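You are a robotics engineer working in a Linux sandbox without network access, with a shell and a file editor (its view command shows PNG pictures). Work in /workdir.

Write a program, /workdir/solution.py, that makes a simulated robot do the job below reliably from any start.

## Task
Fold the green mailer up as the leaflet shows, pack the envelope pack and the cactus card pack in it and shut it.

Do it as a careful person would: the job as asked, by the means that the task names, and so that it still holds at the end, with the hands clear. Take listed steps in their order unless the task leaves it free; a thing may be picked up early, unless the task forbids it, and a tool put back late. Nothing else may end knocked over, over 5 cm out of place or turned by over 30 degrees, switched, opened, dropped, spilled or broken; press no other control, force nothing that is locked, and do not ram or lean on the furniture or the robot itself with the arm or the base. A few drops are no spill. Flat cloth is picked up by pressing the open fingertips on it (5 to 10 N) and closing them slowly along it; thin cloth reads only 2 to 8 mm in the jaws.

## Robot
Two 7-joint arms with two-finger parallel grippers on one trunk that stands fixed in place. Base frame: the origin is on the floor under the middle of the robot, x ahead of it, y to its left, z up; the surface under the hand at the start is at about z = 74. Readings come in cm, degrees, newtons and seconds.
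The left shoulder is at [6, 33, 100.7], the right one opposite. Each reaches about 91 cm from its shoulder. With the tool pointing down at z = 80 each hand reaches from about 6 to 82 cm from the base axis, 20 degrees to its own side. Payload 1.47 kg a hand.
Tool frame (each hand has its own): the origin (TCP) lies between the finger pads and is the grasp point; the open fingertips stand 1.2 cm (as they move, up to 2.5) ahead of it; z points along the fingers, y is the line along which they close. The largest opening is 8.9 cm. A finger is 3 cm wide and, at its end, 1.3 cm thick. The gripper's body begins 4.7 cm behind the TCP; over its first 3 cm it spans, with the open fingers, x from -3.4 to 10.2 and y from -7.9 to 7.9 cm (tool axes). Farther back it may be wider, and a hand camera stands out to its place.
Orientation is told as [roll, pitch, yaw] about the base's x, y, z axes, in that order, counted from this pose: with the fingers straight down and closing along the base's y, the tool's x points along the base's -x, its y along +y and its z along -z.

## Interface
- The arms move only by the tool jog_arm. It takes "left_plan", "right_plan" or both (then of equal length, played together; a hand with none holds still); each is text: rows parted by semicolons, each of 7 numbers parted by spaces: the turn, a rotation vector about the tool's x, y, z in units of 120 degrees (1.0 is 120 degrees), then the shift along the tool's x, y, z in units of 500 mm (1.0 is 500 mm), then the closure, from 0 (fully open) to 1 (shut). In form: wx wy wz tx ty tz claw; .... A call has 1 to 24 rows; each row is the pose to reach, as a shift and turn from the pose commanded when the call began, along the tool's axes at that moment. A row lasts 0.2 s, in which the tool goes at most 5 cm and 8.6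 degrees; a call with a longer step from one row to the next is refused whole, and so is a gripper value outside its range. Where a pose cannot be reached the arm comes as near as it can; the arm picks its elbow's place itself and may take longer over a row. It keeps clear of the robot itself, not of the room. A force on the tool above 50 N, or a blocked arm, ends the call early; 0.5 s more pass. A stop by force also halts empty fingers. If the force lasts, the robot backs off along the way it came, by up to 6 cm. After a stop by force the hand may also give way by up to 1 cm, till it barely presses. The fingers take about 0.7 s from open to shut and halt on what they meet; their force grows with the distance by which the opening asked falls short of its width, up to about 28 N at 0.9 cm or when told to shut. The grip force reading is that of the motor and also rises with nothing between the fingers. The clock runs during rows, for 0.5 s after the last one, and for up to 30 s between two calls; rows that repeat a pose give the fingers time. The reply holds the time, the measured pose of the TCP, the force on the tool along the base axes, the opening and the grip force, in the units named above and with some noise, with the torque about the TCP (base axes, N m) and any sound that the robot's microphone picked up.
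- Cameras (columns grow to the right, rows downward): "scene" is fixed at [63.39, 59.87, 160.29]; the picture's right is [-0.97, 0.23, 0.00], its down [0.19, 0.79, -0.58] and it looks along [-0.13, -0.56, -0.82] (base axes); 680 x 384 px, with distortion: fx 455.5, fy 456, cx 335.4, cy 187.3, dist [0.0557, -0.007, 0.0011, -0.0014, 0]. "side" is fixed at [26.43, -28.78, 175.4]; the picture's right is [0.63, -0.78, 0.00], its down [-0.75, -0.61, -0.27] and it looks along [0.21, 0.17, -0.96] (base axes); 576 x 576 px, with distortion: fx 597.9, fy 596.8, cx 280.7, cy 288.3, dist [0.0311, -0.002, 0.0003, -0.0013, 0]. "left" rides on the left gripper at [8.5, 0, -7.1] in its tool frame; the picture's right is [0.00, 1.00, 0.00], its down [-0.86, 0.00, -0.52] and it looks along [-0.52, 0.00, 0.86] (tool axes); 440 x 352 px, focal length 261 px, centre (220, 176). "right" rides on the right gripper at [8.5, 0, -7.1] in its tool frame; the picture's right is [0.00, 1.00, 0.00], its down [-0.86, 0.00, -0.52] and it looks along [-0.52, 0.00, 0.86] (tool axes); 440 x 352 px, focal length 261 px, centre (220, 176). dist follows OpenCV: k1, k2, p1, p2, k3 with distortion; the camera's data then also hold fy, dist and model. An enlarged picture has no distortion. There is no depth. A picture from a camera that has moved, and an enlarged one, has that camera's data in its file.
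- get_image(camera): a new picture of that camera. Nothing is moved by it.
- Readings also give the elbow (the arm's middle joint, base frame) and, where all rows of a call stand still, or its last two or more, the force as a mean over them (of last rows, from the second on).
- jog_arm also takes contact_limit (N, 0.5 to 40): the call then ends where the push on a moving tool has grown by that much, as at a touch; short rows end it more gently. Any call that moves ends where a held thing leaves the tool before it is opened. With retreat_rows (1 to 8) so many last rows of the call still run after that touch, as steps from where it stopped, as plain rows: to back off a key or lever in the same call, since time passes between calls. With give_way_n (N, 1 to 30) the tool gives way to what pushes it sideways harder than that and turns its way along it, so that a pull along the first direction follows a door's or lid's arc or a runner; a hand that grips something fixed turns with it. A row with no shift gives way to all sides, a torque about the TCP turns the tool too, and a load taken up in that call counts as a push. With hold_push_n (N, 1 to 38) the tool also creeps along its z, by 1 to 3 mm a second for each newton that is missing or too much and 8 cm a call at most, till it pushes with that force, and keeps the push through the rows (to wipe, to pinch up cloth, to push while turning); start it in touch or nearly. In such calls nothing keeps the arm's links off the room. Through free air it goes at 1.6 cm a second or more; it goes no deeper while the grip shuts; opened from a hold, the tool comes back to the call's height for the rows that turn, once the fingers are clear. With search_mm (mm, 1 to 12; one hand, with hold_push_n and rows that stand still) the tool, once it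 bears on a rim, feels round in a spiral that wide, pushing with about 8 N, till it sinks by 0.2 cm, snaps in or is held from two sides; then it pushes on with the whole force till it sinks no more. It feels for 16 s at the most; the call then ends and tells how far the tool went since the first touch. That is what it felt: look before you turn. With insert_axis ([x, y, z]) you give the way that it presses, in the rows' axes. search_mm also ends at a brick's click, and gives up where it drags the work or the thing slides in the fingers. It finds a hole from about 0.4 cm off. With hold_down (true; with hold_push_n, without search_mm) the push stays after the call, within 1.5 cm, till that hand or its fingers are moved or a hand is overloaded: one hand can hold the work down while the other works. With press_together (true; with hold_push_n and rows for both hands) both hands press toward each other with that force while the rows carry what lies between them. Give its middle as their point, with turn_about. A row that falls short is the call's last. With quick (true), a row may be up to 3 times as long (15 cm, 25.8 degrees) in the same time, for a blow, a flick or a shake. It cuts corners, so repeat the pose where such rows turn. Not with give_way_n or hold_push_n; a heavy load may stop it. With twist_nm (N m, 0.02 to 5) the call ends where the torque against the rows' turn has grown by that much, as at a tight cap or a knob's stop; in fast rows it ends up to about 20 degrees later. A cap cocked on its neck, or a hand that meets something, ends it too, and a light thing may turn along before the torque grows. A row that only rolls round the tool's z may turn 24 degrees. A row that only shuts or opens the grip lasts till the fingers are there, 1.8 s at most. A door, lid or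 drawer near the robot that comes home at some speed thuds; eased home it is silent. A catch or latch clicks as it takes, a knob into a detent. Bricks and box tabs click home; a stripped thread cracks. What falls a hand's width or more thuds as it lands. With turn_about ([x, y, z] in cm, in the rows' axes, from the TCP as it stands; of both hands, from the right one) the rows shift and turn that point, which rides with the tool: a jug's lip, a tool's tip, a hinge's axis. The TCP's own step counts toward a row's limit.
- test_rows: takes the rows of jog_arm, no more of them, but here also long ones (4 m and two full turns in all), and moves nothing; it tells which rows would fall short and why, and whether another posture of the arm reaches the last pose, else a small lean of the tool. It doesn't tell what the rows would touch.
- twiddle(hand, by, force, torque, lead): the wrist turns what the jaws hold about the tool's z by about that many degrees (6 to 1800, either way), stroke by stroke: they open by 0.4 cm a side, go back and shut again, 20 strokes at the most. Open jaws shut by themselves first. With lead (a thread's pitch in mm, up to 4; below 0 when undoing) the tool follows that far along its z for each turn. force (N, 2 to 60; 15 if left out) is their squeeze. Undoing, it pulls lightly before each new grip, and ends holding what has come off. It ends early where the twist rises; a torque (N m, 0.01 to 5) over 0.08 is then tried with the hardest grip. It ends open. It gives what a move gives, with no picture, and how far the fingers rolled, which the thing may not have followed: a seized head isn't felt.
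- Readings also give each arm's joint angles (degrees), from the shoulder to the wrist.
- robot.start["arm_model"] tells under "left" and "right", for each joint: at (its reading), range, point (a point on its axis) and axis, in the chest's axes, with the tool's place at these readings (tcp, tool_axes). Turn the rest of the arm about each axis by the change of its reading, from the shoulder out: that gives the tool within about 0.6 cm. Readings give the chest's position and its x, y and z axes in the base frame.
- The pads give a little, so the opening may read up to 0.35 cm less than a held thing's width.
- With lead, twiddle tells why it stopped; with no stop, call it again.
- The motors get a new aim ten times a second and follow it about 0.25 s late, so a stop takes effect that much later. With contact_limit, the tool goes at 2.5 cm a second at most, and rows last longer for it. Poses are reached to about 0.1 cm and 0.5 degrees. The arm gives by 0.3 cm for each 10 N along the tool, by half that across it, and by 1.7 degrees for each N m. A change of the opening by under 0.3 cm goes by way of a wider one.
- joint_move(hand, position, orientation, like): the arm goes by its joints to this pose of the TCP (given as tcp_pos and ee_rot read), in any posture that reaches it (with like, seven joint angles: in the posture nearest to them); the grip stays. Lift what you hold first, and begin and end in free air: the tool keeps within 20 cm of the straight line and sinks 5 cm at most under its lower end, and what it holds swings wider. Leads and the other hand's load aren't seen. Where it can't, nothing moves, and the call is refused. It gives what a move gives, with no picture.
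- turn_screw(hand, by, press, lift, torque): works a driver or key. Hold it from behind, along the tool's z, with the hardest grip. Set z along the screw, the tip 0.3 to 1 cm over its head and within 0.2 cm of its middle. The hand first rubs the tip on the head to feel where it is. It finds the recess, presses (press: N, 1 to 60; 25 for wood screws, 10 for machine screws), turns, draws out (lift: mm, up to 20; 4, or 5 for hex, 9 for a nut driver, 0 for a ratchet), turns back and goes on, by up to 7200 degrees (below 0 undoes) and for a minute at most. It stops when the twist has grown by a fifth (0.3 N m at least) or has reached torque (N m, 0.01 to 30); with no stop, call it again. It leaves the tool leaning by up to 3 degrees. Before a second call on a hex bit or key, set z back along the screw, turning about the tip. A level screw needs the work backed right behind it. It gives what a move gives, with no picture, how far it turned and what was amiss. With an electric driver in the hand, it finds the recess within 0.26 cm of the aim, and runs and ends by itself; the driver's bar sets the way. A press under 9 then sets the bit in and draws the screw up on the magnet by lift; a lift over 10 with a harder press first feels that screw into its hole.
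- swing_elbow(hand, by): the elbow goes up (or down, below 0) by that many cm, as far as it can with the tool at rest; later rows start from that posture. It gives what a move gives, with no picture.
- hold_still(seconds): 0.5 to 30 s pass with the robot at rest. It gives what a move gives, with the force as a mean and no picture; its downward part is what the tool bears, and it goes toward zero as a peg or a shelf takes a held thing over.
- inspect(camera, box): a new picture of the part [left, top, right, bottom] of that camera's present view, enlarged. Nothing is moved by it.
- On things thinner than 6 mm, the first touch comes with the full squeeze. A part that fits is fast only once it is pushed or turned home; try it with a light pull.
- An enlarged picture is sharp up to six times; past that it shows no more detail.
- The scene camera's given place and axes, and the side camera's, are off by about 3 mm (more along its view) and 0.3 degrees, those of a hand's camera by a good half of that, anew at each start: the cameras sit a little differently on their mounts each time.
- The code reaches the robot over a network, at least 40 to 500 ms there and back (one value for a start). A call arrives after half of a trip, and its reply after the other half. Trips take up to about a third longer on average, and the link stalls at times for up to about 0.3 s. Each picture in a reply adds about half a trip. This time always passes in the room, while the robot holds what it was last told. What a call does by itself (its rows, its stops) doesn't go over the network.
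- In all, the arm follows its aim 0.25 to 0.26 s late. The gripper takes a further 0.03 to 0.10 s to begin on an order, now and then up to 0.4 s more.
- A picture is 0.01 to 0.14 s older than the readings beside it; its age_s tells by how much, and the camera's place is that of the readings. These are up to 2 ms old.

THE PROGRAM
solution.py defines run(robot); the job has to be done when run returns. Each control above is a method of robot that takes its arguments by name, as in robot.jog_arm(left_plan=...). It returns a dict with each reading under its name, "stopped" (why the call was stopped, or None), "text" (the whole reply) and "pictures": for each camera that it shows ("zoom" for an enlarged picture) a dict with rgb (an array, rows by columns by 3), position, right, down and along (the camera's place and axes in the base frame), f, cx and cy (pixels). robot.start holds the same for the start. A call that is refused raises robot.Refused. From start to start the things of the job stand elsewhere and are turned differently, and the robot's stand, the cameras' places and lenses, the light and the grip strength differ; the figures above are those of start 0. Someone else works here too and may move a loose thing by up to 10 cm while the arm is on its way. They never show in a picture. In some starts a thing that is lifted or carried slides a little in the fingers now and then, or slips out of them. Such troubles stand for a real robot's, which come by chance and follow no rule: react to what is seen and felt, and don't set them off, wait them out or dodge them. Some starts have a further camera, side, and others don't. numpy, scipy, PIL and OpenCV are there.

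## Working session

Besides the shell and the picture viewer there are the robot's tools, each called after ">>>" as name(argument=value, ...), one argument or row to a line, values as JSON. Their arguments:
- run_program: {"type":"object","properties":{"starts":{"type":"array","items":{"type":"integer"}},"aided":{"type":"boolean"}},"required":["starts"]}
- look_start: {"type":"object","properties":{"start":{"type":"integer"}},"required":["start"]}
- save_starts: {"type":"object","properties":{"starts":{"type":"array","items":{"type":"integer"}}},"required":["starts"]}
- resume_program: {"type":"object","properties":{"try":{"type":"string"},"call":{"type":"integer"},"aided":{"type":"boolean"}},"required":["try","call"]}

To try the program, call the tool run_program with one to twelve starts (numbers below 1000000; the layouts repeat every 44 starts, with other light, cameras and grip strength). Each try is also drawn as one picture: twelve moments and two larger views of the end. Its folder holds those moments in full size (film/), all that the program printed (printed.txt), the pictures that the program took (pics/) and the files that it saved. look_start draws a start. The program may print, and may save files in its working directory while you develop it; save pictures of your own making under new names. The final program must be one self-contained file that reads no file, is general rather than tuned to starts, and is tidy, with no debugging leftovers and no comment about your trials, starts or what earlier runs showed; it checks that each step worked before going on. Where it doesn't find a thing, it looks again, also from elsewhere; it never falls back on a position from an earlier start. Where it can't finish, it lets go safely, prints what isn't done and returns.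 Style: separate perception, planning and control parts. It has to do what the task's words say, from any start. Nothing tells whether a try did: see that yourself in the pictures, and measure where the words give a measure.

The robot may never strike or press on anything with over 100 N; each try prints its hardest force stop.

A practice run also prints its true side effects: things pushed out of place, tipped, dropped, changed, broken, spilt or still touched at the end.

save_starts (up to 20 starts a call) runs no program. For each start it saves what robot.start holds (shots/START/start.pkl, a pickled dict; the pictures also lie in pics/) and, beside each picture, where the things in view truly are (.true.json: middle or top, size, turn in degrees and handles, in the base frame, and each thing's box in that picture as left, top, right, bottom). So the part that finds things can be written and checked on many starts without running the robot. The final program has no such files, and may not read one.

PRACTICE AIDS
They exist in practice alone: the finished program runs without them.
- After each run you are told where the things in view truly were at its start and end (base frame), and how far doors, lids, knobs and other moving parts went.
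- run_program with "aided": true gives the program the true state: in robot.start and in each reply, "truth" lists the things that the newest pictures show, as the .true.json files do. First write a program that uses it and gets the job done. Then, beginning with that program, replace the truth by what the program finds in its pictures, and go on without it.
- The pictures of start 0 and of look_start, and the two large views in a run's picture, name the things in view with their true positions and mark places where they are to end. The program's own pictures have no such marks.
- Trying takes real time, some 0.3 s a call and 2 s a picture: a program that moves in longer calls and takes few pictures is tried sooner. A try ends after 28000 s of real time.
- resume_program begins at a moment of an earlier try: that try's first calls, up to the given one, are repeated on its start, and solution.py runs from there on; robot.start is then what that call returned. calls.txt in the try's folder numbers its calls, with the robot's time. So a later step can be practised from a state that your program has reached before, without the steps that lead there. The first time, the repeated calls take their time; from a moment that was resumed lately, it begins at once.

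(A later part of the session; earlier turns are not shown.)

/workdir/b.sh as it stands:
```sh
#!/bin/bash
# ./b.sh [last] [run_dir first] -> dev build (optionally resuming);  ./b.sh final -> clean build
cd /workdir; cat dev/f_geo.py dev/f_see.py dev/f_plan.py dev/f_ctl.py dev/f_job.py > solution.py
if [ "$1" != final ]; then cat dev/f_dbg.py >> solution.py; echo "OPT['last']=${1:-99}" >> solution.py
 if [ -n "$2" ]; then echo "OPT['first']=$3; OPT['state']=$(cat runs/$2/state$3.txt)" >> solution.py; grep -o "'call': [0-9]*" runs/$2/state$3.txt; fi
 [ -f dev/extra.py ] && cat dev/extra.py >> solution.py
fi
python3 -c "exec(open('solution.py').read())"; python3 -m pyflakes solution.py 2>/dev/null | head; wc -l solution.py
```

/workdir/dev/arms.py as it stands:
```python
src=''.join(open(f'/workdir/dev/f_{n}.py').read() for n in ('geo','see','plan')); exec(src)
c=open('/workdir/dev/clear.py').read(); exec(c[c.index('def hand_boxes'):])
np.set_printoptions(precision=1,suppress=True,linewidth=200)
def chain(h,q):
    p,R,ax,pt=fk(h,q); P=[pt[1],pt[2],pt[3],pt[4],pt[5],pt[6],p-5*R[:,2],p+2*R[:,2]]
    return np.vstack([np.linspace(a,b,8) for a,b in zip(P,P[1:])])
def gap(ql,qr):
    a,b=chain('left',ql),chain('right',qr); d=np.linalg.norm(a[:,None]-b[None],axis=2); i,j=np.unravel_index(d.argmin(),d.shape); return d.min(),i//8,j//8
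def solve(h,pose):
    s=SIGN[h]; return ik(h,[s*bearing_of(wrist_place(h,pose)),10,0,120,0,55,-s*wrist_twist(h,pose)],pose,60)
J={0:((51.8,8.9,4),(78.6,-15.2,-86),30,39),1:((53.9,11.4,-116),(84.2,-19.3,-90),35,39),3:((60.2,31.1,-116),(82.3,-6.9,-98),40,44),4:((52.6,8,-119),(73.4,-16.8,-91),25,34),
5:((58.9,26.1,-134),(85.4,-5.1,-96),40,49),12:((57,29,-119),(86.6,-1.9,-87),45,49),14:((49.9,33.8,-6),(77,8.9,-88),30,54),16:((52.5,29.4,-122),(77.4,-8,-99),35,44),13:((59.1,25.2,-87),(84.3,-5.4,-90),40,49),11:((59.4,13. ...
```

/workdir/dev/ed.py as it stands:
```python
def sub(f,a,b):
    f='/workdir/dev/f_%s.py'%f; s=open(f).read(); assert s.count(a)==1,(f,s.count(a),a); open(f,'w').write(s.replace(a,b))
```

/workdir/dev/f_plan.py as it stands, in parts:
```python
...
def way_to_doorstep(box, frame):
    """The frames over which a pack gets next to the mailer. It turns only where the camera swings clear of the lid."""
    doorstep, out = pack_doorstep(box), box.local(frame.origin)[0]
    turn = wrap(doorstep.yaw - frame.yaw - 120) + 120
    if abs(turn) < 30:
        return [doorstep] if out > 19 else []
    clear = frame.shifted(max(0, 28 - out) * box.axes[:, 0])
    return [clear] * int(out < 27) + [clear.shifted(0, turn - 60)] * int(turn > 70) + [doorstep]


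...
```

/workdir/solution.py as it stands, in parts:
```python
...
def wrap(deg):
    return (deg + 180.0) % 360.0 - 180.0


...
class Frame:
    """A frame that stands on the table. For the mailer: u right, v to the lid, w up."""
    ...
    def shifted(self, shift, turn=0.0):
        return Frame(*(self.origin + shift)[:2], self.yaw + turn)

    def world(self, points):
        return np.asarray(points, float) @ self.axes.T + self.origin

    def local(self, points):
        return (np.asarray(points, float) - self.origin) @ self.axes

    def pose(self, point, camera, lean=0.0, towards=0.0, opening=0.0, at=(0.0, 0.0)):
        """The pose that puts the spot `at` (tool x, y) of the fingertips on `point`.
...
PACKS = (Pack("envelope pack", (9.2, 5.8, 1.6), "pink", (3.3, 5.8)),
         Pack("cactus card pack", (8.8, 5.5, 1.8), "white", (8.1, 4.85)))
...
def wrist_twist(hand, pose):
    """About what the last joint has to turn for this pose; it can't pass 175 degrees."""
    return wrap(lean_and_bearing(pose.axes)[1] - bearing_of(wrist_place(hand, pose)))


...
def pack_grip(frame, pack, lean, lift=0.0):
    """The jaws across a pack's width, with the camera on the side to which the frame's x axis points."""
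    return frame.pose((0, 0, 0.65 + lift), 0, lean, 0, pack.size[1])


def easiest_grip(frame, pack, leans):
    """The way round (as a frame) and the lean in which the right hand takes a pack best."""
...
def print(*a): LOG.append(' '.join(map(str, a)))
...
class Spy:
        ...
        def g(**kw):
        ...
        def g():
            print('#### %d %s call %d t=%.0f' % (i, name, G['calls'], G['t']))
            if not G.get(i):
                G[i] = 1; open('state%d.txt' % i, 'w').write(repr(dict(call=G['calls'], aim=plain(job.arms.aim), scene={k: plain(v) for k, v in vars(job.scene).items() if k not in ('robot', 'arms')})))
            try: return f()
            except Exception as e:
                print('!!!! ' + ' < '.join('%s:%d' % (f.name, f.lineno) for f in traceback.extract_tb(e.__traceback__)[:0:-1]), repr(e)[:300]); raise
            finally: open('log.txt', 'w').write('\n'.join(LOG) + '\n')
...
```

```bash
cd /workdir && python3 dev/cyc.py runs/058_start12/log.txt 40 2>&1 | cut -c1-150 | tail -25; cat dev/pz2.py | head -30; ls shots | tr '\n' ' '
```

```text
 294 asid  F 0 stand 86.2,-2.0|-85 E 74.9,18.1 box|-115 rel -30 E@box -0.6,22.9 lid 0.0-0.8,tuck 0.8-9.4
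 385 off   F28 stand 87.2,-0.7|-84 E 75.5,19.2 box|-112 rel -28 E@box -0.9,23.6 tuck 0.0-9.3
 474 off   F27 stand 87.8,0.2|-84 E 76.1,20.1 box|-110 rel -26 E@box -1.0,24.2 tuck 0.0-9.1
 497 asid  F 0 stand 88.1,-1.9|-83 E 76.1,17.8 box|-109 rel -26 E@box -0.9,24.1 tuck 0.0-9.0
 572 off   F26 stand 88.7,-1.3|-84 E 77.0,18.6 box|-107 rel -23 E@box -1.2,25.1 tuck 0.0-8.6
 644 off   F21 stand 88.1,-1.3|-88 E 77.8,19.4 box|-109 rel -21 E@box -1.3,25.2 tuck 0.0-8.8
 702 off   F20 stand 88.2,-0.8|-88 E 77.9,19.9 box|-111 rel -23 E@box -0.6,24.9 tuck 0.0-8.5
 726 draw  F 0 stand 84.9,0.4|-86 E 73.9,20.7 box|-113 rel -27 E@box -0.7,24.6 tuck 0.0-8.5
 741 asid  F 0 stand 85.3,-1.9|-85 E 74.0,18.2 box|-114 rel -29 E@box -0.6,24.3 tuck 0.0-8.5
 820 off   F22 stand 83.5,-3.2|-95 E 75.8,18.6 box|-117 rel -22 E@box -0.9,25.3 tuck 0.0-8.4
 841 draw  F 0 stand 80.6,-1.9|-92 E 71.8,19.4 box|-117 rel -25 E@box -0.4,24.6 tuck 0.0-8.4
 966 off   F26 stand 83.8,-1.0|-91 E 74.6,20.2 box|-118 rel -27 E@box -1.3,26.4 tuck 0.0-5.2
1059 off   F27 stand 85.3,-0.2|-90 E 75.8,20.8 box|-116 rel -26 E@box -2.0,27.3 tuck 0.0-3.2
1117 off   F23 stand 85.8,0.6|-89 E 75.9,21.4 box|-115 rel -26 E@box -2.0,27.5 tuck 0.0-2.9
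1138 asid  F 0 stand 86.0,-2.0|-88 E 75.7,18.7 box|-115 rel -27 E@box -1.7,27.2 tuck 0.0-3.3
1219 off   F26 stand 87.3,-1.3|-88 E 77.0,19.4 box|-114 rel -26 E@box -2.4,27.9 tuck 0.0-1.8
1277 off   F22 stand 88.6,-0.5|-85 E 77.3,19.6 box|-112 rel -27 E@box -2.0,28.3 tuck 0.0-1.1
1326 off   F19 stand 88.7,0.2|-83 E 76.7,19.9 box|-112 rel -29 E@box -2.4,28.1 tuck 0.0-1.3
1375 off   F18 stand 89.4,1.6|-80 E 76.3,20.6 box|-110 rel -30 E@box -2.3,28.3 tuck 0.0-1.0
1396 asid  F 0 stand 90.1,-1.6|-79 E 76.7,17.2 box|-110 rel -31 E@box -2.4,28.2 tuck 0.0-1.1
1460 off   F25 stand 92.1,-0.8|-81 E 79.4,18.4 box|-108 rel -27 E@box -3.8,31.0 
1500 slide F 0 stand 92.0,-0.8|-81 E 79.3,18.4 box|-68 rel 13 E@box 19.1,21.2 
1535 slide F 0 stand 92.0,-0.7|-81 E 79.3,18.5 box|-11 rel 70 E@box 27.5,-2.8 
1556 slide F 0 stand 91.9,-0.8|-81 E 79.2,18.4 box|5 rel 86 E@box 25.4,-9.4 
    6 < _call:990 < move:858 < both:873 < go:878 < let_go:887 < roll_left_wall:1431 TimeoutError('dev time limit')
exec(open('/workdir/dev/arms.py').read())
for s,(b,st,e,L) in J.items():
    box,home,tb=Frame(*b),Frame(*st),Table(e,L); stand=home
    for k in range(2):
        p=find_pinch(box,stand,tb,17)
        if not p: break
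        sh=run_up(box,stand,home,tb,p,17); P0=p.hold+sh; turn=.4*np.linalg.norm(sh)
        def mv(F): return Frame(*(P0+rot(Z,turn)@(F.origin+sh-P0))[:2],F.yaw+turn)
        box,stand=mv(box),mv(stand); dr=drift(stand,home); p=find_pinch(box,stand,tb,17)
        if not p: break
        H=WORLD.pose(WORLD.local(p.hold),45); P=pinch_push(stand,home,p)
        ql,qr=solve('left',H)[0],solve('right',P)[0]; room=push_room(stand,home,p)
        print(s,'drag %.1f drift %.1f room %.1f slant %.0f depth %.1f mid %.1f'%(np.linalg.norm(sh),dr,room,wrap(stand.yaw+270-bearing_of(p.way)),p.depth,p.middle[0]+21),'hold',box.local(p.hold)[:2],'m %.0f dist %.0f'%(tb.margin(p.hold),np.linalg.norm(p.hold-stand.world(p.middle))),'reach %.0f %.0f..%.0f e%.0f'%(reach('left',H),reach('right',P),reach('right',P.moved(-p.way*min(8,room))),reach('left',edge_push(stand))),'gap %.1f %d %d'%gap(ql,qr))
        stand=stand.shifted(-p.way*min(10,room)); box=box.shifted(-p.way*min(10,room)*.3)
0 1 10 11 12 13 14 15 16 17 18 19 2 3 4 5 6 7 8 9 
```

```bash
cd /workdir
./b.sh && python3 dev/mock.py 2>&1 | tail -3; python3 - <<'EOF'
exec(open('/workdir/solution.py').read().split('# ======== development')[0])
box=Frame(51,2.8,-90); P=PACKS[0]
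for (u,v,yaw) in ((17,-2,0),(17,-2,90),(17,-2,45),(17,-2,135),(22,-2,60),(29.5,8.4,90),(29.5,-3,90),(29,10,10),(29,10,170),(0,0,0),(0,0,20),(20,6,120)):
    f=Frame(*box.world((u,v,0))[:2],yaw); g,l=easiest_grip(f,P,[12],box)
    print((u,v,yaw),'grip',round(g.yaw),'twist %.0f'%wrist_twist('right',pack_grip(g,P,12)),[(*np.round(box.local(w.origin)[:2]),round(w.yaw)) for w in way_to_doorstep(box,g)])
EOF
```

```text
1787 solution.py
  warn look 1089 right reach 46 twist -175
The mailer is folded, packed and shut.
  calls 357 t=751 []
(17, -2, 0) grip -180 twist 153 []
(17, -2, 90) grip -90 twist -107 [(np.float64(28.0), np.float64(-2.0), -90), (np.float64(28.0), np.float64(-2.0), 120), (np.float64(17.0), np.float64(-3.0), -180)]
(17, -2, 45) grip -135 twist -156 [(np.float64(28.0), np.float64(-2.0), -135), (np.float64(17.0), np.float64(-3.0), -180)]
(17, -2, 135) grip 135 twist 105 [(np.float64(28.0), np.float64(-2.0), 135), (np.float64(17.0), np.float64(-3.0), -180)]
(22, -2, 60) grip -120 twist -133 [(np.float64(28.0), np.float64(-2.0), -120), (np.float64(17.0), np.float64(-3.0), -180)]
(29.5, 8.4, 90) grip 90 twist 77 [(np.float64(30.0), np.float64(8.0), 120), (np.float64(17.0), np.float64(-3.0), -180)]
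(29.5, -3, 90) grip 90 twist 74 [(np.float64(30.0), np.float64(-3.0), 120), (np.float64(17.0), np.float64(-3.0), -180)]
(29, 10, 10) grip 10 twist 3 [(np.float64(29.0), np.float64(10.0), 120), (np.float64(17.0), np.float64(-3.0), -180)]
(29, 10, 170) grip -10 twist -16 [(np.float64(29.0), np.float64(10.0), 120), (np.float64(17.0), np.float64(-3.0), -180)]
(0, 0, 0) grip -180 twist 138 []
(0, 0, 20) grip -160 twist 160 []
(20, 6, 120) grip -60 twist -72 [(np.float64(28.0), np.float64(6.0), -60), (np.float64(28.0), np.float64(6.0), 120), (np.float64(17.0), np.float64(-3.0), -180)]
```

```bash
cd /workdir && cat > /tmp/e3.py <<'EOF'
exec(open('/workdir/dev/ed.py').read())
sub('plan','''    turn = wrap(doorstep.yaw - frame.yaw - 120) + 120
    if abs(turn) < 30:
        return [doorstep] if out > 19 else []
    clear = frame.shifted(max(0, 28 - out) * box.axes[:, 0])
    return [clear] * int(out < 27) + [clear.shifted(0, turn - 60)] * int(turn > 70) + [doorstep]
''','''    turn = wrist_twist("right", doorstep.pose(Z, 0)) - wrist_twist("right", frame.pose(Z, 0))
    if turn < 30:
        return [doorstep] if out > 19 else []
    clear = frame.shifted(max(0, 28 - out) * box.axes[:, 0])
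    turned = Frame(*clear.origin[:2], doorstep.yaw - 60)
    return [stop for stop, needed in ((clear, out < 27), (turned, turn > 65), (doorstep, True)) if needed]
''')
EOF
python3 /tmp/e3.py; ./b.sh && python3 dev/mock.py 2>&1 | tail -2; python3 - <<'EOF'
exec(open('/workdir/solution.py').read().split('# ======== development')[0])
box=Frame(51,2.8,-90); P=PACKS[0]
for (u,v,yaw) in ((17,-2,0),(17,-2,90),(17,-2,45),(17,-2,135),(22,-2,60),(29.5,8.4,90),(29.5,-3,90),(29,10,10),(29,10,125),(20,6,120)):
    f=Frame(*box.world((u,v,0))[:2],yaw); g,l=easiest_grip(f,P,[12],box)
    print((u,v,yaw),'grip',round(g.yaw),'twist %.0f'%wrist_twist('right',pack_grip(g,P,12)),[(*np.round(box.local(w.origin)[:2]).tolist(),round(w.yaw)) for w in way_to_doorstep(box,g)])
EOF
```

```text
1788 solution.py
The mailer is folded, packed and shut.
  calls 357 t=751 []
(17, -2, 0) grip -180 twist 153 []
(17, -2, 90) grip -90 twist -107 [(28.0, -2.0, -90), (28.0, -2.0, 120), (17.0, -3.0, -180)]
(17, -2, 45) grip -135 twist -156 [(28.0, -2.0, -135), (28.0, -2.0, 120), (17.0, -3.0, -180)]
(17, -2, 135) grip 135 twist 105 [(28.0, -2.0, 135), (17.0, -3.0, -180)]
(22, -2, 60) grip -120 twist -133 [(28.0, -2.0, -120), (28.0, -2.0, 120), (17.0, -3.0, -180)]
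(29.5, 8.4, 90) grip 90 twist 77 [(30.0, 8.0, 120), (17.0, -3.0, -180)]
(29.5, -3, 90) grip 90 twist 74 [(30.0, -3.0, 120), (17.0, -3.0, -180)]
(29, 10, 10) grip 10 twist 3 [(29.0, 10.0, 120), (17.0, -3.0, -180)]
(29, 10, 125) grip 125 twist 113 [(17.0, -3.0, -180)]
(20, 6, 120) grip -60 twist -72 [(28.0, 6.0, -60), (28.0, 6.0, 120), (17.0, -3.0, -180)]
```

>>> run_program(
  starts=[20,21,22,23],
  aided=true,
)

```text
start 20: the program ran to its end; ended at 1226 s after 588 calls; force stops 0; side effects: none; picture: runs/061_start20/film.png
truly, at the start (base frame, cm): green mailer middle [42.2, 25.2, 74.1], turned -76.0 degrees; envelope pack middle [49.0, -14.1, 74.8], turned -158.0 degrees; green mailer inside top [42.6, 25.3, 74.2], turned -76.0 degrees; cactus card pack middle [37.2, -2.9, 74.9], turned -137.0 degrees; green mailer left outer wall middle [39.4, 37.0, 74.1], turned to 0.1 degrees (shut 90.0, open 0.0); green mailer left back ear middle [48.0, 38.3, 74.1], turned to 0.1 degrees (shut 90.0, open 0.0); green mailer back wall middle [50.8, 27.3, 74.2], turned to 0.7 degrees (shut 90.0, open 0.0); green mailer left wall top middle [38.6, 40.1, 74.1], turned to 0.0 degrees (shut 90.0, open 0.0); mailer leaflet middle [71.8, -0.4, 87.3], turned -91.0 degrees; green mailer left front ear middle [31.1, 34.3, 74.1], turned to 0.2 degrees (shut 90.0, open 0.0); green mailer left inner wall middle [37.9, 43.2, 74.1], turned to 0.0 degrees (shut 90.0, open 0.0); green mailer front wall middle [33.6, 23.1, 74.1], turned to -0.0 degrees (shut 90.0, open 0.0); green mailer right inner wall middle [46.5, 7.2, 74.2], turned to -0.0 degrees (shut 90.0, open 0.0); green mailer left lid wing middle [57.0, 39.6, 74.3], turned to -0.0 degrees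 (shut 90.0, open 0.0); green mailer lid middle [59.3, 29.3, 74.3], turned to 0.3 degrees (shut 90.0, open 0.0); green mailer right wall top middle [45.8, 10.3, 74.2], turned to -0.0 degrees (shut 90.0, open 0.0)
truly, at the end (base frame, cm): green mailer middle [50.9, 2.9, 74.1], turned -87.0 degrees; envelope pack middle [51.6, 2.7, 75.0], turned 3.0 degrees; green mailer inside top [51.3, 2.9, 74.2], turned -87.0 degrees; cactus card pack middle [51.7, 2.7, 76.7], turned 3.0 degrees; tea towel middle [50.5, -49.8, 74.1]; green mailer left wall top middle [50.3, 11.8, 80.1], turned to 87.4 degrees (shut 90.0, open 0.0); green mailer left front ear middle [47.1, 11.6, 76.9], turned to 89.5 degrees (shut 90.0, open 0.0); green mailer left outer wall middle [50.3, 12.0, 77.1], turned to 89.5 degrees (shut 90.0, open 0.0); green mailer left inner wall middle [50.4, 11.5, 77.2], turned to 91.9 degrees (shut 90.0, open 0.0); green mailer left lid wing middle [50.8, 10.6, 77.7], turned to 103.2 degrees (shut 90.0, open 0.0); green mailer left back ear middle [53.8, 11.9, 77.1], turned to 89.5 degrees (shut 90.0, open 0.0); green mailer right wall top middle [51.4, -6.0, 80.1], turned to 88.2 degrees (shut 90.0, open 0.0); green mailer right front ear middle [48.1, -6.1, 76.9], turned to 89.5 degrees (shut 90.0, open 0.0)
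truly, parts that move: green mailer left outer wall turns from 90 (shut) to 0 (open) degrees: 0.1 at the start, 0.1 to 0.1 on the way, 0.1 at the end; green mailer left back ear turns from 90 (shut) to 0 (open) degrees: 0.1 at the start, 0.1 to 0.1 on the way, 0.1 at the end; green mailer back wall turns from 90 (shut) to 0 (open) degrees: 0.7 at the start, 0.7 to 0.7 on the way, 0.7 at the end; green mailer left wall top turns from 90 (shut) to 0 (open) degrees: 0 at the start, 0 to 0 on the way, 0 at the end; green mailer left front ear turns from 90 (shut) to 0 (open) degrees: 0.2 at the start, 0.2 to 0.2 on the way, 0.2 at the end; green mailer left inner wall turns from 90 (shut) to 0 (open) degrees: 0 at the start, 0 to 0 on the way, 0 at the end; green mailer front wall turns from 90 (shut) to 0 (open) degrees: -0 at the start, -0 to -0 on the way, -0 at the end; green mailer right inner wall turns from 90 (shut) to 0 (open) degrees: -0 at the start, -0 to -0 on the way, -0 at the end
The mailer is folded, packed and shut.

start 21: the program ran to its end; ended at 986 s after 451 calls; force stops 0; side effects: none; picture: runs/061_start21/film.png
truly, at the start (base frame, cm): green mailer middle [59.2, 30.6, 74.1], turned -65.0 degrees; envelope pack middle [65.0, -3.1, 74.8], turned 97.0 degrees; green mailer inside top [59.5, 30.8, 74.2], turned -65.0 degrees; cactus card pack middle [47.7, 4.2, 74.9], turned 168.0 degrees; green mailer left front ear middle [46.5, 37.4, 74.1], turned to -0.0 degrees (shut 90.0, open 0.0); green mailer left inner wall middle [51.4, 47.4, 74.1], turned to 0.0 degrees (shut 90.0, open 0.0); green mailer left wall top middle [52.8, 44.6, 74.1], turned to 0.0 degrees (shut 90.0, open 0.0); green mailer left outer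 wall middle [54.1, 41.6, 74.1], turned to -0.0 degrees (shut 90.0, open 0.0); green mailer left back ear middle [62.3, 44.6, 74.1], turned to 0.0 degrees (shut 90.0, open 0.0); green mailer front wall middle [51.1, 26.9, 74.1], turned to 0.0 degrees (shut 90.0, open 0.0); green mailer back wall middle [67.2, 34.3, 74.1], turned to -0.0 degrees (shut 90.0, open 0.0); green mailer left lid wing middle [70.9, 47.6, 74.1], turned to 0.0 degrees (shut 90.0, open 0.0); green mailer right front ear middle [56.0, 16.6, 74.1], turned to -0.0 degrees (shut 90.0, open 0.0); green mailer lid middle [75.1, 38.0, 74.1], turned to -0.0 degrees (shut 90.0, open 0.0); green mailer right outer wall middle [64.2, 19.6, 74.1], turned to -0.0 degrees (shut 90.0, open 0.0)
truly, at the end (base frame, cm): green mailer middle [51.5, 5.9, 74.1], turned -87.0 degrees; envelope pack middle [52.3, 6.1, 75.0], turned -178.0 degrees; green mailer left wall top middle [51.0, 14.7, 80.1], turned to 87.9 degrees (shut 90.0, open 0.0); tea towel middle [55.5, -44.8, 74.1]; green mailer left front ear middle [47.7, 14.5, 77.0], turned to 89.5 degrees (shut 90.0, open 0.0); green mailer left outer wall middle [51.0, 15.0, 77.1], turned to 89.5 degrees (shut 90.0, open 0.0); green mailer left inner wall middle [51.0, 14.4, 77.2], turned to 91.4 degrees (shut 90.0, open 0.0); green mailer left lid wing middle [51.3, 13.6, 77.7], turned to 103.2 degrees (shut 90.0, open 0.0); green mailer left back ear middle [54.4, 14.9, 77.0], turned to 89.5 degrees (shut 90.0, open 0.0); green mailer front wall middle [45.6, 5.5, 77.1], turned to 89.5 degrees (shut 90.0, open 0.0); green mailer lid middle [51.8, 5.9, 79.9], turned to 94.4 degrees (shut 90.0, open 0.0); green mailer tuck flap middle [46.0, 5.6, 77.0],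 turned to 84.8 degrees (shut 90.0, open 0.0)
truly, parts that move: green mailer left front ear turns from 90 (shut) to 0 (open) degrees: -0 at the start, -0 to -0 on the way, -0 at the end; green mailer left inner wall turns from 90 (shut) to 0 (open) degrees: 0 at the start, 0 to 0 on the way, 0 at the end; green mailer left wall top turns from 90 (shut) to 0 (open) degrees: 0 at the start, 0 to 0 on the way, -0 at the end; green mailer left outer wall turns from 90 (shut) to 0 (open) degrees: -0 at the start, -0 to -0 on the way, 0 at the end; green mailer left back ear turns from 90 (shut) to 0 (open) degrees: 0 at the start, 0 to 0 on the way, 0 at the end; green mailer front wall turns from 90 (shut) to 0 (open) degrees: 0 at the start, 0 to 0 on the way, 0 at the end; green mailer back wall turns from 90 (shut) to 0 (open) degrees: -0 at the start, -0 to -0 on the way, 0 at the end; green mailer left lid wing turns from 90 (shut) to 0 (open) degrees: 0 at the start, 0 to 0 on the way, 0 at the end
The mailer is folded, packed and shut.

start 22: the program ran to its end; ended at 2540 s after 1279 calls; force stops 7, the hardest at 50 N; side effects: none; picture: runs/061_start22/film.png
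truly, at the start (base frame, cm): green mailer middle [39.9, 14.6, 74.2], turned -100.0 degrees; envelope pack middle [51.6, -12.5, 74.8], turned 167.0 degrees; green mailer inside top [40.3, 14.6, 74.3], turned -100.0 degrees; cactus card pack middle [38.4, -31.8, 74.9], turned 177.0 degrees; green mailer back wall middle [48.6, 13.1, 74.2], turned to -0.0 degrees (shut 90.0, open 0.0); green mailer left outer wall middle [42.1, 26.5, 74.2], turned to -1.0 degrees (shut 90.0, open 0.0); green mailer left back ear middle [50.5, 24.3, 74.3], turned to -0.0 degrees (shut 90.0, open 0.0); green mailer front wall middle [31.2, 16.2, 74.2], turned to 0.1 degrees (shut 90.0, open 0.0); green mailer left wall top middle [42.7, 29.7, 74.2], turned to -0.1 degrees (shut 90.0, open 0.0); green mailer lid middle [57.2, 11.5, 74.3], turned to 1.5 degrees (shut 90.0, open 0.0); green mailer left front ear middle [33.4, 27.4, 74.3], turned to -0.0 degrees (shut 90.0, open 0.0); green mailer right outer wall middle [37.8, 2.7, 74.1], turned to 0.5 degrees (shut 90.0, open 0.0); green mailer right back ear middle [46.4, 1.8, 74.1], turned to 0.6 degrees (shut 90.0, open 0.0); green mailer left inner wall middle [43.2, 32.9, 74.2], turned to 0.1 degrees (shut 90.0, open 0.0); green mailer left lid wing middle [59.3, 21.8, 74.4], turned to -0.0 degrees (shut 90.0, open 0.0); green mailer right wall top middle [37.2, -0.5, 74.1], turned to 0.1 degrees (shut 90.0, open 0.0)
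truly, at the end (base frame, cm): green mailer middle [47.7, 4.2, 74.1], turned -89.0 degrees; envelope pack middle [48.1, 4.4, 75.0], turned 1.0 degrees; green mailer inside top [48.1, 4.2, 74.2], turned -89.0 degrees; cactus card pack middle [48.1, 4.4, 76.7], turned 1.0 degrees; green mailer left wall top middle [47.5, 13.1, 80.1], turned to 88.7 degrees (shut 90.0, open 0.0); green mailer left front ear middle [44.2, 13.0, 77.0], turned to 89.5 degrees (shut 90.0, open 0.0); tea towel middle [45.5, -59.8, 74.1]; green mailer left outer wall middle [47.5, 13.3, 77.1], turned to 89.5 degrees (shut 90.0, open 0.0); green mailer left inner wall middle [47.5, 12.8, 77.2], turned to 90.6 degrees (shut 90.0, open 0.0); green mailer left lid wing middle [48.0, 11.9, 77.7], turned to 103.2 degrees (shut 90.0, open 0.0); green mailer left back ear middle [51.0, 13.1, 77.1], turned to 89.5 degrees (shut 90.0, open 0.0); green mailer right wall top middle [47.9, -4.7, 80.1], turned to 88.8 degrees (shut 90.0, open 0.0); green mailer lid middle [48.2, 4.2, 79.9], turned to 95.9 degrees (shut 90.0, open 0.0); green mailer front wall middle [41.8, 4.1, 77.1], turned to 89.5 degrees (shut 90.0, open 0.0); green mailer right front ear middle [44.6, -4.7, 77.0], turned to 89.5 degrees (shut 90.0, open 0.0); green mailer tuck flap middle [42.3, 4.1, 77.0], turned to 83.2 degrees (shut 90.0, open 0.0)
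truly, parts that move: green mailer back wall turns from 90 (shut) to 0 (open) degrees: -0 at the start, -0 to -0 on the way, -0 at the end; green mailer left outer wall turns from 90 (shut) to 0 (open) degrees: -1 at the start, -1 to -1 on the way, -1 at the end; green mailer left back ear turns from 90 (shut) to 0 (open) degrees: -0 at the start, -0 to -0 on the way, -0 at the end; green mailer front wall turns from 90 (shut) to 0 (open) degrees: 0.1 at the start, 0.1 to 0.1 on the way, 0.1 at the end; green mailer left wall top turns from 90 (shut) to 0 (open) degrees: -0.1 at the start, -0.1 to -0.1 on the way, -0.1 at the end; green mailer lid turns from 90 (shut) to 0 (open) degrees: 1.5 at the start, 1.5 to 1.5 on the way, 1.5 at the end; green mailer left front ear turns from 90 (shut) to 0 (open) degrees: -0 at the start, -0 to -0 on the way, -0 at the end; green mailer right outer wall turns from 90 (shut) to 0 (open) degrees: 0.5 at the start, 0.5 to 0.5 on the way, 0.5 at the end
The mailer is folded, packed and shut.

start 23: the program ran to its end; ended at 1049 s after 490 calls; force stops 1, the hardest at 50 N; side effects: none; picture: runs/061_start23/film.png
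truly, at the start (base frame, cm): green mailer middle [45.8, 14.4, 74.2], turned -125.0 degrees; envelope pack middle [52.4, -20.5, 74.8], turned -72.0 degrees; green mailer inside top [46.1, 14.1, 74.3], turned -125.0 degrees; cactus card pack middle [36.7, -23.4, 74.9], turned -169.0 degrees; green mailer front wall middle [38.6, 19.4, 74.2], turned to 0.1 degrees (shut 90.0, open 0.0); green mailer left front ear middle [45.2, 28.7, 74.3], turned to -0.0 degrees (shut 90.0, open 0.0); green mailer left outer wall middle [52.7, 24.2, 74.3], turned to -1.4 degrees (shut 90.0, open 0.0); green mailer back wall middle [53.0, 9.3, 74.2], turned to -0.0 degrees (shut 90.0, open 0.0); green mailer right front ear middle [32.1, 10.0, 74.1], turned to 0.6 degrees (shut 90.0, open 0.0); green mailer right outer wall middle [38.8, 4.5, 74.1], turned to 0.6 degrees (shut 90.0, open 0.0); green mailer left wall top middle [54.6, 26.9, 74.2], turned to -0.0 degrees (shut 90.0, open 0.0); green mailer right inner wall middle [35.1, -0.8, 74.1], turned to 0.0 degrees (shut 90.0, open 0.0); green mailer left back ear middle [59.5, 18.7, 74.3], turned to -0.0 degrees (shut 90.0, open 0.0); green mailer right wall top middle [36.9, 1.8, 74.1], turned to 0.0 degrees (shut 90.0, open 0.0); green mailer right back ear middle [46.3, 0.0, 74.1], turned to 0.6 degrees (shut 90.0, open 0.0); green mailer left inner wall middle [56.4, 29.5, 74.2], turned to -0.0 degrees (shut 90.0, open 0.0)
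truly, at the end (base frame, cm): green mailer middle [50.2, 4.9, 74.1], turned -87.0 degrees; green mailer inside top [50.6, 4.9, 74.2], turned -87.0 degrees; cactus card pack middle [50.6, 5.2, 76.7], turned 2.0 degrees; green mailer left wall top middle [49.8, 13.8, 80.1], turned to 87.5 degrees (shut 90.0, open 0.0); green mailer left front ear middle [46.5, 13.6, 77.0], turned to 89.5 degrees (shut 90.0, open 0.0); green mailer left outer wall middle [49.8, 14.0, 77.1], turned to 89.5 degrees (shut 90.0, open 0.0); green mailer left inner wall middle [49.8, 13.5, 77.2], turned to 91.8 degrees (shut 90.0, open 0.0); green mailer left lid wing middle [50.2, 12.6, 77.7], turned to 103.2 degrees (shut 90.0, open 0.0); green mailer left back ear middle [53.2, 13.9, 77.1], turned to 89.5 degrees (shut 90.0, open 0.0); tea towel middle [50.5, -64.8, 74.1]; green mailer lid middle [50.7, 4.9, 79.9], turned to 95.5 degrees (shut 90.0, open 0.0); green mailer front wall middle [44.4, 4.6, 77.1], turned to 89.8 degrees (shut 90.0, open 0.0); green mailer tuck flap middle [44.8, 4.6, 77.0], turned to 83.7 degrees (shut 90.0, open 0.0)
truly, parts that move: green mailer front wall turns from 90 (shut) to 0 (open) degrees: 0.1 at the start, 0.1 to 0.1 on the way, 0.1 at the end; green mailer left front ear turns from 90 (shut) to 0 (open) degrees: -0 at the start, -0 to -0 on the way, -0 at the end; green mailer left outer wall turns from 90 (shut) to 0 (open) degrees: -1.4 at the start, -1.4 to -1.4 on the way, -1.4 at the end; green mailer back wall turns from 90 (shut) to 0 (open) degrees: -0 at the start, -0 to -0 on the way, -0 at the end; green mailer right front ear turns from 90 (shut) to 0 (open) degrees: 0.6 at the start, 0.6 to 0.6 on the way, 0.6 at the end; green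 mailer right outer wall turns from 90 (shut) to 0 (open) degrees: 0.6 at the start, 0.6 to 0.6 on the way, 0.6 at the end; green mailer left wall top turns from 90 (shut) to 0 (open) degrees: -0 at the start, -0 to -0 on the way, -0 at the end; green mailer right inner wall turns from 90 (shut) to 0 (open) degrees: 0 at the start, 0 to 0 on the way, 0 at the end
The mailer is folded, packed and shut.
```

```bash
cd /workdir; for s in 20 21 22 23; do echo == $s; grep "!!!!\|REFUS\|MOVED\|50 N\|#### 3" runs/061_start$s/log.txt | cut -c1-190; done; for s in 20 21 22 23; do echo == $s; python3 dev/cyc.py runs/061_start$s/log.txt 70 2>&1 | grep -v '!!!!' | cut -c1-120; done
```

```text
== 20
#### 3 raising the back wall call 272 t=554
== 21
#### 3 raising the back wall call 68 t=135
!!!! both:936 < go:939 < travel:972 < carry:1255 < stow:1583 < pack:1566 Failed('the right arm was stopped: stopped in row 9 (right hand): the held thing left the tool; the commanded pose is
!!!! pick:1249 < stow:1578 < pack:1566 Failed("the envelope pack couldn't be picked up")
== 22
233 512s draw:1320 L(19.6,-3.3,0.3)w0.0q21,6,3,150,-2,21,101 GM(60.5,19.9,74.4|-164/1) stopped in row 6 (left hand): the force on the tool passed its limit at 50 N (the readings are from aft
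321 666s draw:1320 L(19.6,-3.6,0.2)w0.0q15,1,4,158,-0,19,94 GM(58.0,24.7,74.4|-161/1) stopped in row 4 (left hand): the force on the tool passed its limit at 50 N (the readings are from afte
433 863s draw:1320 L(19.6,-3.4,0.2)w0.0F(2,-1,7)q15,2,3,157,-1,19,94 GM(58.9,24.9,74.4|-163/1) stopped in row 6 (left hand): the force on the tool passed its limit at 50 N (the readings are 
476 934s draw:1320 L(19.6,-3.7,0.2)w0.0q10,1,4,157,0,19,89 GM(59.7,26.9,74.4|-163/1) stopped in row 7 (left hand): the force on the tool passed its limit at 50 N (the readings are from after
726 1432s draw:1320 L(19.7,-3.3,0.3)w0.0q20,-5,5,164,1,18,100 GM(53.0,26.1,74.2|-153) stopped in row 7 (left hand): the force on the tool passed its limit at 50 N (the readings are from afte
781 1533s draw:1320 L(19.6,-3.5,0.2)w0.0F(0,-1,2)q27,-5,7,165,1,18,108 GM(49.6,25.0,74.1|-144) stopped in row 4 (left hand): the force on the tool passed its limit at 50 N (the readings are 
889 1779s draw:1320 L(19.0,2.5,0.3)w0.0F(-1,-0,2)q38,3,4,154,-2,21,120 GM(41.6,25.6,74.1|-127) stopped in row 8 (left hand): the force on the tool passed its limit at 50 N (the readings are 
#### 3 raising the back wall call 964 t=1911
== 23
51 86s draw:1320 L(12.1,2.0,0.2)w0.0q45,9,1,146,-2,23,123 GM(38.3,15.6,74.2|-123/1) stopped in row 11 (left hand): the force on the tool passed its limit at 50 N (the readings are from after
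#### 3 raising the back wall call 177 t=386
  REFUSED joint_move it found no way there; nothing moved
== 20
   4       F 0 stand 71.9,-0.3|-91 E 62.7,20.9 box|-76 rel 15 E@box 9.2,18.9 rw 0.0-4.5
  54       F 0 stand 71.9,-0.4|-91 E 62.7,20.8 box|-75 rel 16 E@box 9.1,18.8 rw 0.0-4.5
  82 draw  F 0 stand 68.6,1.8|-88 E 58.3,22.5 box|-73 rel 15 E@box 9.0,18.5 rw 0.0-4.7
 107 off   F 0 stand 68.6,1.8|-88 E 58.3,22.5 box|-73 rel 15 E@box 9.0,18.5 rw 0.0-4.7
 198 off   F23 stand 69.9,2.4|-91 E 60.7,23.6 box|-69 rel 22 E@box 10.1,20.0 rw 0.0-3.7
 218 asid  F 0 stand 70.1,0.2|-90 E 60.5,21.2 box|-68 rel 22 E@box 10.1,19.7 rw 0.0-3.6
 276 off   F21 stand 70.5,1.1|-91 E 61.3,22.3 box|-65 rel 26 E@box 10.7,20.1 rw 0.0-3.1
 354 off   F24 stand 71.2,1.8|-91 E 62.0,23.0 box|-64 rel 27 E@box 11.3,20.8 rw 0.0-2.5
 426 off   F22 stand 71.9,2.5|-91 E 62.7,23.7 box|-63 rel 28 E@box 11.8,21.3 rw 0.0-1.9
 447 asid  F 0 stand 71.9,-0.3|-90 E 62.4,20.7 box|-63 rel 27 E@box 11.5,21.1 rw 0.0-2.2
 513 off   F22 stand 75.3,-1.1|-95 E 67.6,20.7 box|-62 rel 33 E@box 15.0,25.6 
 549 slide F 0 stand 75.3,-1.2|-94 E 67.2,20.4 box|-1 rel 93 E@box 28.3,-7.0 
== 21
   4       F 0 stand 83.8,-1.6|-90 E 74.2,19.4 box|-65 rel 25 E@box 16.5,8.9 
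  64       F 0 stand 83.8,-1.6|-90 E 74.2,19.4 box|-65 rel 25 E@box 16.5,8.9 
 103 slide F 0 stand 83.6,-1.5|-90 E 74.0,19.5 box|-15 rel 75 E@box 31.1,-4.7 
 130 slide F 0 stand 83.7,-1.3|-89 E 73.8,19.5 box|4 rel 93 E@box 28.2,-13.1 
    ped: stopped in row 9 (right hand): the held thing left the tool; the commanded pose is now the measured one')
== 22
   4       F 0 stand 71.6,-16.0|-82 E 59.2,3.5 box|-101 rel -19 E@box 7.4,20.9 lid 0.0-0.9,rw 0.9-3.4
  40       F 0 stand 71.2,-15.5|-82 E 58.8,4.0 box|-106 rel -24 E@box 6.9,20.3 lid 0.0-1.5,rw 1.5-4.1
  64 draw  F 0 stand 66.2,-13.5|-78 E 52.5,5.1 box|-106 rel -28 E@box 6.8,20.0 lid 0.0-1.7,rw 1.7-4.3
  82 asid  F 0 stand 66.6,-15.3|-77 E 52.6,3.0 box|-106 rel -29 E@box 7.0,19.7 lid 0.0-1.4,rw 1.4-4.5
 211 off   F26 stand 66.9,-16.7|-81 E 54.2,2.5 box|-113 rel -32 E@box 6.1,20.4 lid 0.0-2.6,rw 2.6-3.9
 321 off   F25 stand 68.9,-20.1|-79 E 55.5,-1.3 box|-123 rel -44 E@box 6.6,20.3 lid 0.0-2.3,rw 2.3-3.3
 392 off   F23 stand 69.8,-21.7|-78 E 56.1,-3.1 box|-138 rel -60 E@box 7.1,19.9 lid 0.0-2.4,rw 2.4-3.2
 430 off   F 4 stand 71.6,-22.8|-81 E 58.9,-3.6 box|-168 rel -87 E@box 8.6,20.6 rw 0.0-2.1
 480 off   F16 stand 72.4,-21.5|-84 E 60.7,-1.6 box|-163 rel -79 E@box 8.1,20.1 lid 0.0-0.7,rw 0.7-2.7
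 513 draw  F 0 stand 70.7,-20.1|-81 E 58.0,-0.9 box|-164 rel -83 E@box 8.1,19.3 lid 0.0-1.0,rw 1.0-3.5
 565 off   F14 stand 72.0,-19.6|-83 E 60.0,0.1 box|-165 rel -82 E@box 8.4,19.8 rw 0.0-2.9
 591 draw  F 0 stand 70.0,-17.6|-80 E 56.9,1.4 box|-162 rel -82 E@box 8.3,19.3 rw 0.0-3.3
 642 off   F13 stand 71.6,-16.4|-82 E 59.2,3.1 box|-163 rel -81 E@box 8.1,19.4 lid 0.0-1.0,rw 1.0-3.3
 668 draw  F 0 stand 69.8,-15.1|-79 E 56.4,3.7 box|-161 rel -82 E@box 8.3,19.3 rw 0.0-3.3
 719 off   F14 stand 71.2,-13.7|-81 E 58.5,5.5 box|-163 rel -82 E@box 8.2,19.5 lid 0.0-0.6,rw 0.6-3.2
 734 asid  F 0 stand 71.2,-15.3|-81 E 58.5,3.9 box|-162 rel -81 E@box 8.2,19.1 lid 0.0-0.1,rw 0.1-3.6
 758 draw  F 0 stand 68.5,-13.4|-78 E 54.8,5.2 box|-159 rel -81 E@box 7.9,19.2 lid 0.0-2.3,rw 2.3-3.6
 774 asid  F 0 stand 68.9,-14.8|-77 E 54.9,3.5 box|-158 rel -81 E@box 7.9,19.0 lid 0.0-2.1,rw 2.1-3.8
 828 off   F 8 stand 71.0,-13.3|-79 E 57.6,5.5 box|-161 rel -82 E@box 8.2,19.4 lid 0.0-0.1,rw 0.1-3.3
 843 asid  F 0 stand 70.9,-15.4|-80 E 57.8,3.6 box|-164 rel -84 E@box 8.1,19.5 lid 0.0-1.2,rw 1.2-3.3
 864 draw  F 0 stand 70.0,-15.0|-79 E 56.6,3.8 box|-163 rel -84 E@box 8.4,19.5 rw 0.0-3.2
 913 off   F14 stand 71.4,-14.1|-81 E 58.7,5.1 box|-164 rel -83 E@box 8.5,19.8 rw 0.0-2.9
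 935 draw  F 0 stand 70.4,-13.2|-80 E 57.3,5.8 box|-163 rel -83 E@box 8.4,19.5 rw 0.0-3.2
 951 asid  F 0 stand 70.7,-15.2|-79 E 57.3,3.6 box|-165 rel -86 E@box 8.5,19.6 rw 0.0-3.1
1002 off   F13 stand 71.9,-14.8|-82 E 59.5,4.7 box|-166 rel -84 E@box 8.5,20.2 rw 0.0-2.5
1025 draw  F 0 stand 68.0,-11.6|-79 E 54.6,7.2 box|-162 rel -83 E@box 7.9,19.5 lid 0.0-2.9,rw 2.9-3.3
1042 asid  F 0 stand 69.0,-14.6|-76 E 54.7,3.5 box|-160 rel -84 E@box 8.5,19.3 rw 0.0-3.4
1095 off   F15 stand 70.7,-13.3|-79 E 57.3,5.5 box|-162 rel -83 E@box 8.6,19.5 rw 0.0-3.1
1112 asid  F 0 stand 70.9,-15.5|-79 E 57.5,3.3 box|-163 rel -84 E@box 8.3,19.7 rw 0.0-3.0
1136 draw  F 0 stand 68.8,-13.8|-77 E 54.8,4.5 box|-161 rel -84 E@box 8.0,19.5 lid 0.0-2.2,rw 2.2-3.3
1151 asid  F 0 stand 69.3,-15.0|-76 E 55.0,3.1 box|-160 rel -84 E@box 8.5,19.3 rw 0.0-3.4
1205 off   F15 stand 71.1,-13.7|-80 E 58.0,5.3 box|-163 rel -83 E@box 8.2,19.5 lid 0.0-0.3,rw 0.3-3.2
1221 asid  F 0 stand 71.0,-15.2|-80 E 57.9,3.8 box|-164 rel -84 E@box 8.2,19.4 lid 0.0-0.5,rw 0.5-3.4
1248 draw  F 0 stand 68.6,-13.5|-78 E 54.9,5.1 box|-162 rel -84 E@box 8.0,20.1 lid 0.0-2.5,rw 2.5-2.8
1260 asid  F 0 stand 69.1,-14.9|-76 E 54.8,3.2 box|-165 rel -89 E@box 8.9,19.8 rw 0.0-2.8
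1386 off   F28 stand 70.9,-13.8|-80 E 57.8,5.2 box|-158 rel -78 E@box 8.2,20.4 lid 0.0-0.3,rw 0.3-2.4
1410 asid  F 0 stand 71.1,-15.5|-80 E 58.0,3.5 box|-155 rel -75 E@box 8.4,20.3 rw 0.0-2.3
1433 draw  F 0 stand 68.3,-14.3|-78 E 54.6,4.3 box|-153 rel -75 E@box 8.5,20.2 rw 0.0-2.4
1498 off   F19 stand 70.2,-12.0|-79 E 56.8,6.8 box|-144 rel -65 E@box 8.7,20.5 rw 0.0-2.1
1512 asid  F 0 stand 70.5,-15.4|-79 E 57.1,3.4 box|-145 rel -66 E@box 8.4,20.5 rw 0.0-2.2
1534 draw  F 0 stand 68.9,-14.9|-77 E 54.9,3.4 box|-144 rel -67 E@box 8.4,20.6 rw 0.0-2.1
1607 off   F22 stand 70.2,-12.9|-79 E 56.8,5.9 box|-136 rel -57 E@box 8.4,21.0 rw 0.0-1.8
1634 asid  F 0 stand 70.5,-15.4|-78 E 56.8,3.2 box|-136 rel -58 E@box 8.8,21.0 rw 0.0-1.6
1657 draw  F 0 stand 67.3,-14.3|-76 E 53.0,3.8 box|-135 rel -59 E@box 8.5,20.9 rw 0.0-1.9
1751 off   F25 stand 71.1,-14.9|-79 E 57.7,3.9 box|-128 rel -49 E@box 7.9,25.7 
1780 draw  F 0 stand 70.9,-15.0|-79 E 57.5,3.8 box|-127 rel -48 E@box 7.8,25.8 
1820 off   F 4 stand 72.6,-16.1|-84 E 60.9,3.8 box|-127 rel -43 E@box 5.2,29.1 
1860 slide F 0 stand 72.6,-15.9|-84 E 60.9,4.0 box|-84 rel 0 E@box 23.4,17.0 
1885 slide F 0 stand 72.4,-16.0|-84 E 60.7,3.9 box|-27 rel 57 E@box 26.0,-3.9 
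1906 slide F 0 stand 72.5,-16.0|-84 E 60.8,3.9 box|-3 rel 81 E@box 22.1,-10.2 
== 23
   9       F 0 stand 76.4,-22.6|-91 E 67.2,-1.4 box|-125 rel -34 E@box 0.6,26.6 tuck 0.0-3.9
  54       F 0 stand 76.5,-22.6|-91 E 67.3,-1.4 box|-125 rel -34 E@box 0.5,26.7 tuck 0.0-3.8
  87 draw  F 0 stand 70.6,-19.5|-86 E 59.6,0.8 box|-123 rel -37 E@box 0.8,25.9 tuck 0.0-4.7
 103 asid  F 0 stand 71.0,-21.4|-85 E 59.7,-1.3 box|-123 rel -38 E@box 0.8,25.9 tuck 0.0-4.6
 221 off   F25 stand 72.2,-22.1|-89 E 62.3,-1.3 box|-121 rel -32 E@box 0.2,28.2 tuck 0.0-1.0
 287 off   F20 stand 74.7,-22.2|-93 E 66.3,-0.7 box|-119 rel -26 E@box -1.8,32.2 
 328 slide F 0 stand 74.6,-22.0|-93 E 66.2,-0.5 box|-76 rel 17 E@box 21.3,21.9 
 359 slide F 0 stand 74.7,-22.3|-92 E 65.9,-1.0 box|-15 rel 77 E@box 28.8,-5.7 
 381 slide F 0 stand 74.7,-22.3|-92 E 65.9,-1.0 box|-2 rel 90 E@box 26.3,-11.3 
```

```bash
cd /workdir && grep -n "\* pinch" runs/061_start22/log.txt | cut -c1-120 | head -14; awk '/\* pinch t=82/{f=1} /\* pinch t=430/{f=0} f' runs/061_start22/log.txt | grep -v "\* " | cut -c1-150 | awk 'NR%3==1' | head -48
```

```text
24:  * pinch t=44 way 170 depth 8.0 middle 1.9 hold [11.5 -3.9] dist 25
32:  * pinch t=70 way 174 depth 8.1 middle 1.7 hold [12.7 -2.7] dist 24
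39:  * pinch t=88 way 175 depth 8.7 middle 1.9 hold [13.1 -3.9] dist 25
71:  * pinch t=211 way 171 depth 7.9 middle 1.6 hold [13.1 -2.3] dist 25
103:  * pinch t=321 way 173 depth 9.1 middle 1.3 hold [19.2 -2.8] dist 27
128:  * pinch t=394 way 174 depth 11.6 middle 1.2 hold [19.6 -3.2] dist 27
149:  * pinch t=443 way 171 depth 17.4 middle 1.0 hold [19.6 -3.2] dist 27
165:  * pinch t=495 way 168 depth 17.4 middle 1.0 hold [19.6 -3.2] dist 27
174:  * pinch t=518 way 171 depth 17.6 middle 1.5 hold [19.6 -3.2] dist 27
192:  * pinch t=572 way 169 depth 17.4 middle 1.1 hold [19.6 -3.2] dist 27
200:  * pinch t=597 way 172 depth 17.6 middle 1.5 hold [19.6 -3.2] dist 27
218:  * pinch t=650 way 170 depth 17.3 middle 1.4 hold [19.6 -3.2] dist 27
226:  * pinch t=672 way 173 depth 17.6 middle 1.5 hold [19.6 -3.2] dist 27
246:  * pinch t=723 way 171 depth 17.3 middle 1.4 hold [19.6 -3.2] dist 27
```

```bash
cd /workdir && awk '/#### 9 packing/{f=1} /#### 10/{f=0} f' runs/061_start21/log.txt | cut -c1-170 | head -75; grep -c . runs/061_start20/log.txt; awk '/\* pinch t=82/{f=1} /\* pinch t=107/{f=0} f' runs/061_start20/log.txt | cut -c1-250
```

```text
#### 9 packing call 284 t=639
  * pack ep err(-0.10,0.50|0.0) 
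290 652s pick:1244 R(28.8,2.6,5.6)w8.9 
291 655s pick:1245 R(29.5,2.7,1.6)w8.9 
292 657s pick:1245 R(29.7,2.7,0.6)w5.7 
293 658s carry:1255 R(29.8,2.6,3.4)w5.7 EP(54.0,-24.9,77.5|90) 
294 660s carry:1255 R(29.7,2.7,3.5)w5.7 EP(54.3,-24.8,77.6|120) 
295 664s carry:1255 R(16.8,-2.6,3.1)w0.0q24,13,4,137,-17,20,-138 EP(49.2,-11.9,74.8|179) stopped in row 9 (right hand): the held thing left the tool; the commanded pose i
!!!! both:936 < go:939 < travel:972 < carry:1255 < stow:1583 < pack:1566 Failed('the right arm was stopped: stopped in row 9 (right hand): the held thing left the tool; t
296 665s hands_off:1205 R(16.8,-2.5,3.0)w2.0 
297 666s hands_off:1206 R(16.8,-4.2,10.8)w2.0 
  * fit call 306 v2 s2 err(0.25,-0.00|-0.7) q0.003 back 86/86 lid -6/-6 
#### 9 packing call 306 t=681
  * pack ep err(0.28,0.21|-0.1) 
  * pack ccp err(0.40,0.30|0.0) 
  * pack ep none 
  * pack ep err(0.35,0.25|1.0) 
  * pack ccp err(0.40,0.25|0.0) 
  * pack ep none 
  * pack ep err(0.45,0.30|1.0) 
  * pack ccp err(0.50,0.30|0.0) 
  * pack ep none 
  * pack ep err(0.25,0.10|1.0) 
  * pack ccp err(0.25,0.20|0.0) 
  * pack ep none 
!!!! pick:1249 < stow:1578 < pack:1566 Failed("the envelope pack couldn't be picked up")
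336 744s hands_off:1205 R(17.1,-3.7,10.4)w8.9 
337 746s hands_off:1206 R(16.9,-5.2,18.3)w8.9 
  * fit call 346 v2 s2 err(0.34,0.08|-0.7) q0.000 back 86/86 lid -6/-6 
#### 9 packing call 346 t=759
  * pack ep err(0.20,0.20|1.0) 
  * pack ccp err(0.30,0.25|0.0) 
  * pack ep none 
  * pack ep err(0.32,0.15|-0.1) 
  * pack ccp err(0.40,0.20|0.0) 
  * pack ep err(-0.28,0.05|1.0) 
362 792s pick:1244 R(17.2,-3.1,5.5)w8.9 
363 794s pick:1245 R(17.2,-2.4,1.6)w8.9 
364 796s pick:1245 R(17.1,-2.2,0.6)w5.7 
365 798s carry:1255 R(17.1,-2.1,8.5)w5.7 EP(49.1,-11.8,82.6|180) 
366 800s carry:1255 R(-0.2,0.6,8.5)w5.7 EP(51.5,5.5,82.5|-180) 
  * confirm call 367  err(0.34,0.08|-0.7)
368 805s set_down:1263 R(-0.0,0.7,1.7)w5.7 EP(51.7,5.4,75.9|-180) 
369 807s set_down:1264 R(0.0,0.6,0.9)w5.7 EP(51.7,5.4,75.0|-180) 
370 809s set_down:1267 R(0.0,0.5,1.4)w7.4 
371 810s set_down:1267 R(-0.1,-1.4,10.0)w7.4 
  * pack ep none 
  * pack ep err(0.40,0.25|0.0) 
  * pack ccp err(0.40,0.35|0.0) 
  * pack ccp err(0.10,0.55|0.0) 
380 826s pick:1244 R(28.5,-10.2,5.6)w8.9 
381 828s pick:1245 R(29.4,-10.1,1.6)w8.9 
382 830s pick:1245 R(29.6,-10.1,0.6)w5.4 
383 832s carry:1255 R(29.6,-10.2,3.4)w5.4 CCP(41.1,-25.0,77.6|90) 
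384 833s carry:1255 R(29.6,-10.2,3.4)w5.4 CCP(41.3,-24.9,77.7|120) 
385 836s carry:1255 R(16.6,-2.6,3.4)w5.4 CCP(49.0,-11.5,77.7|-179) 
386 838s carry:1255 R(16.9,-2.7,8.4)w5.4 CCP(49.0,-11.6,82.6|-180) 
387 840s carry:1255 R(-0.2,0.6,8.3)w5.4 CCP(52.0,5.4,82.6|-180) 
  * confirm call 388  err(0.34,0.08|-0.7)
389 844s set_down:1263 R(-0.1,0.5,3.3)w5.4 CCP(51.9,5.4,77.6|-179) 
390 847s set_down:1264 R(-0.2,0.6,2.5)w5.4 CCP(51.9,5.4,76.7|-180) 
391 848s set_down:1267 R(-0.2,0.5,2.8)w7.1 
392 849s set_down:1267 R(-0.0,-1.5,11.5)w7.1 
  * pack ccp err(-0.26,-0.12|0.0) 
  * fit call 400 v2 s2 err(0.17,0.01|-1.1) q0.003 back 86/86 lid -6/-6 
352
```

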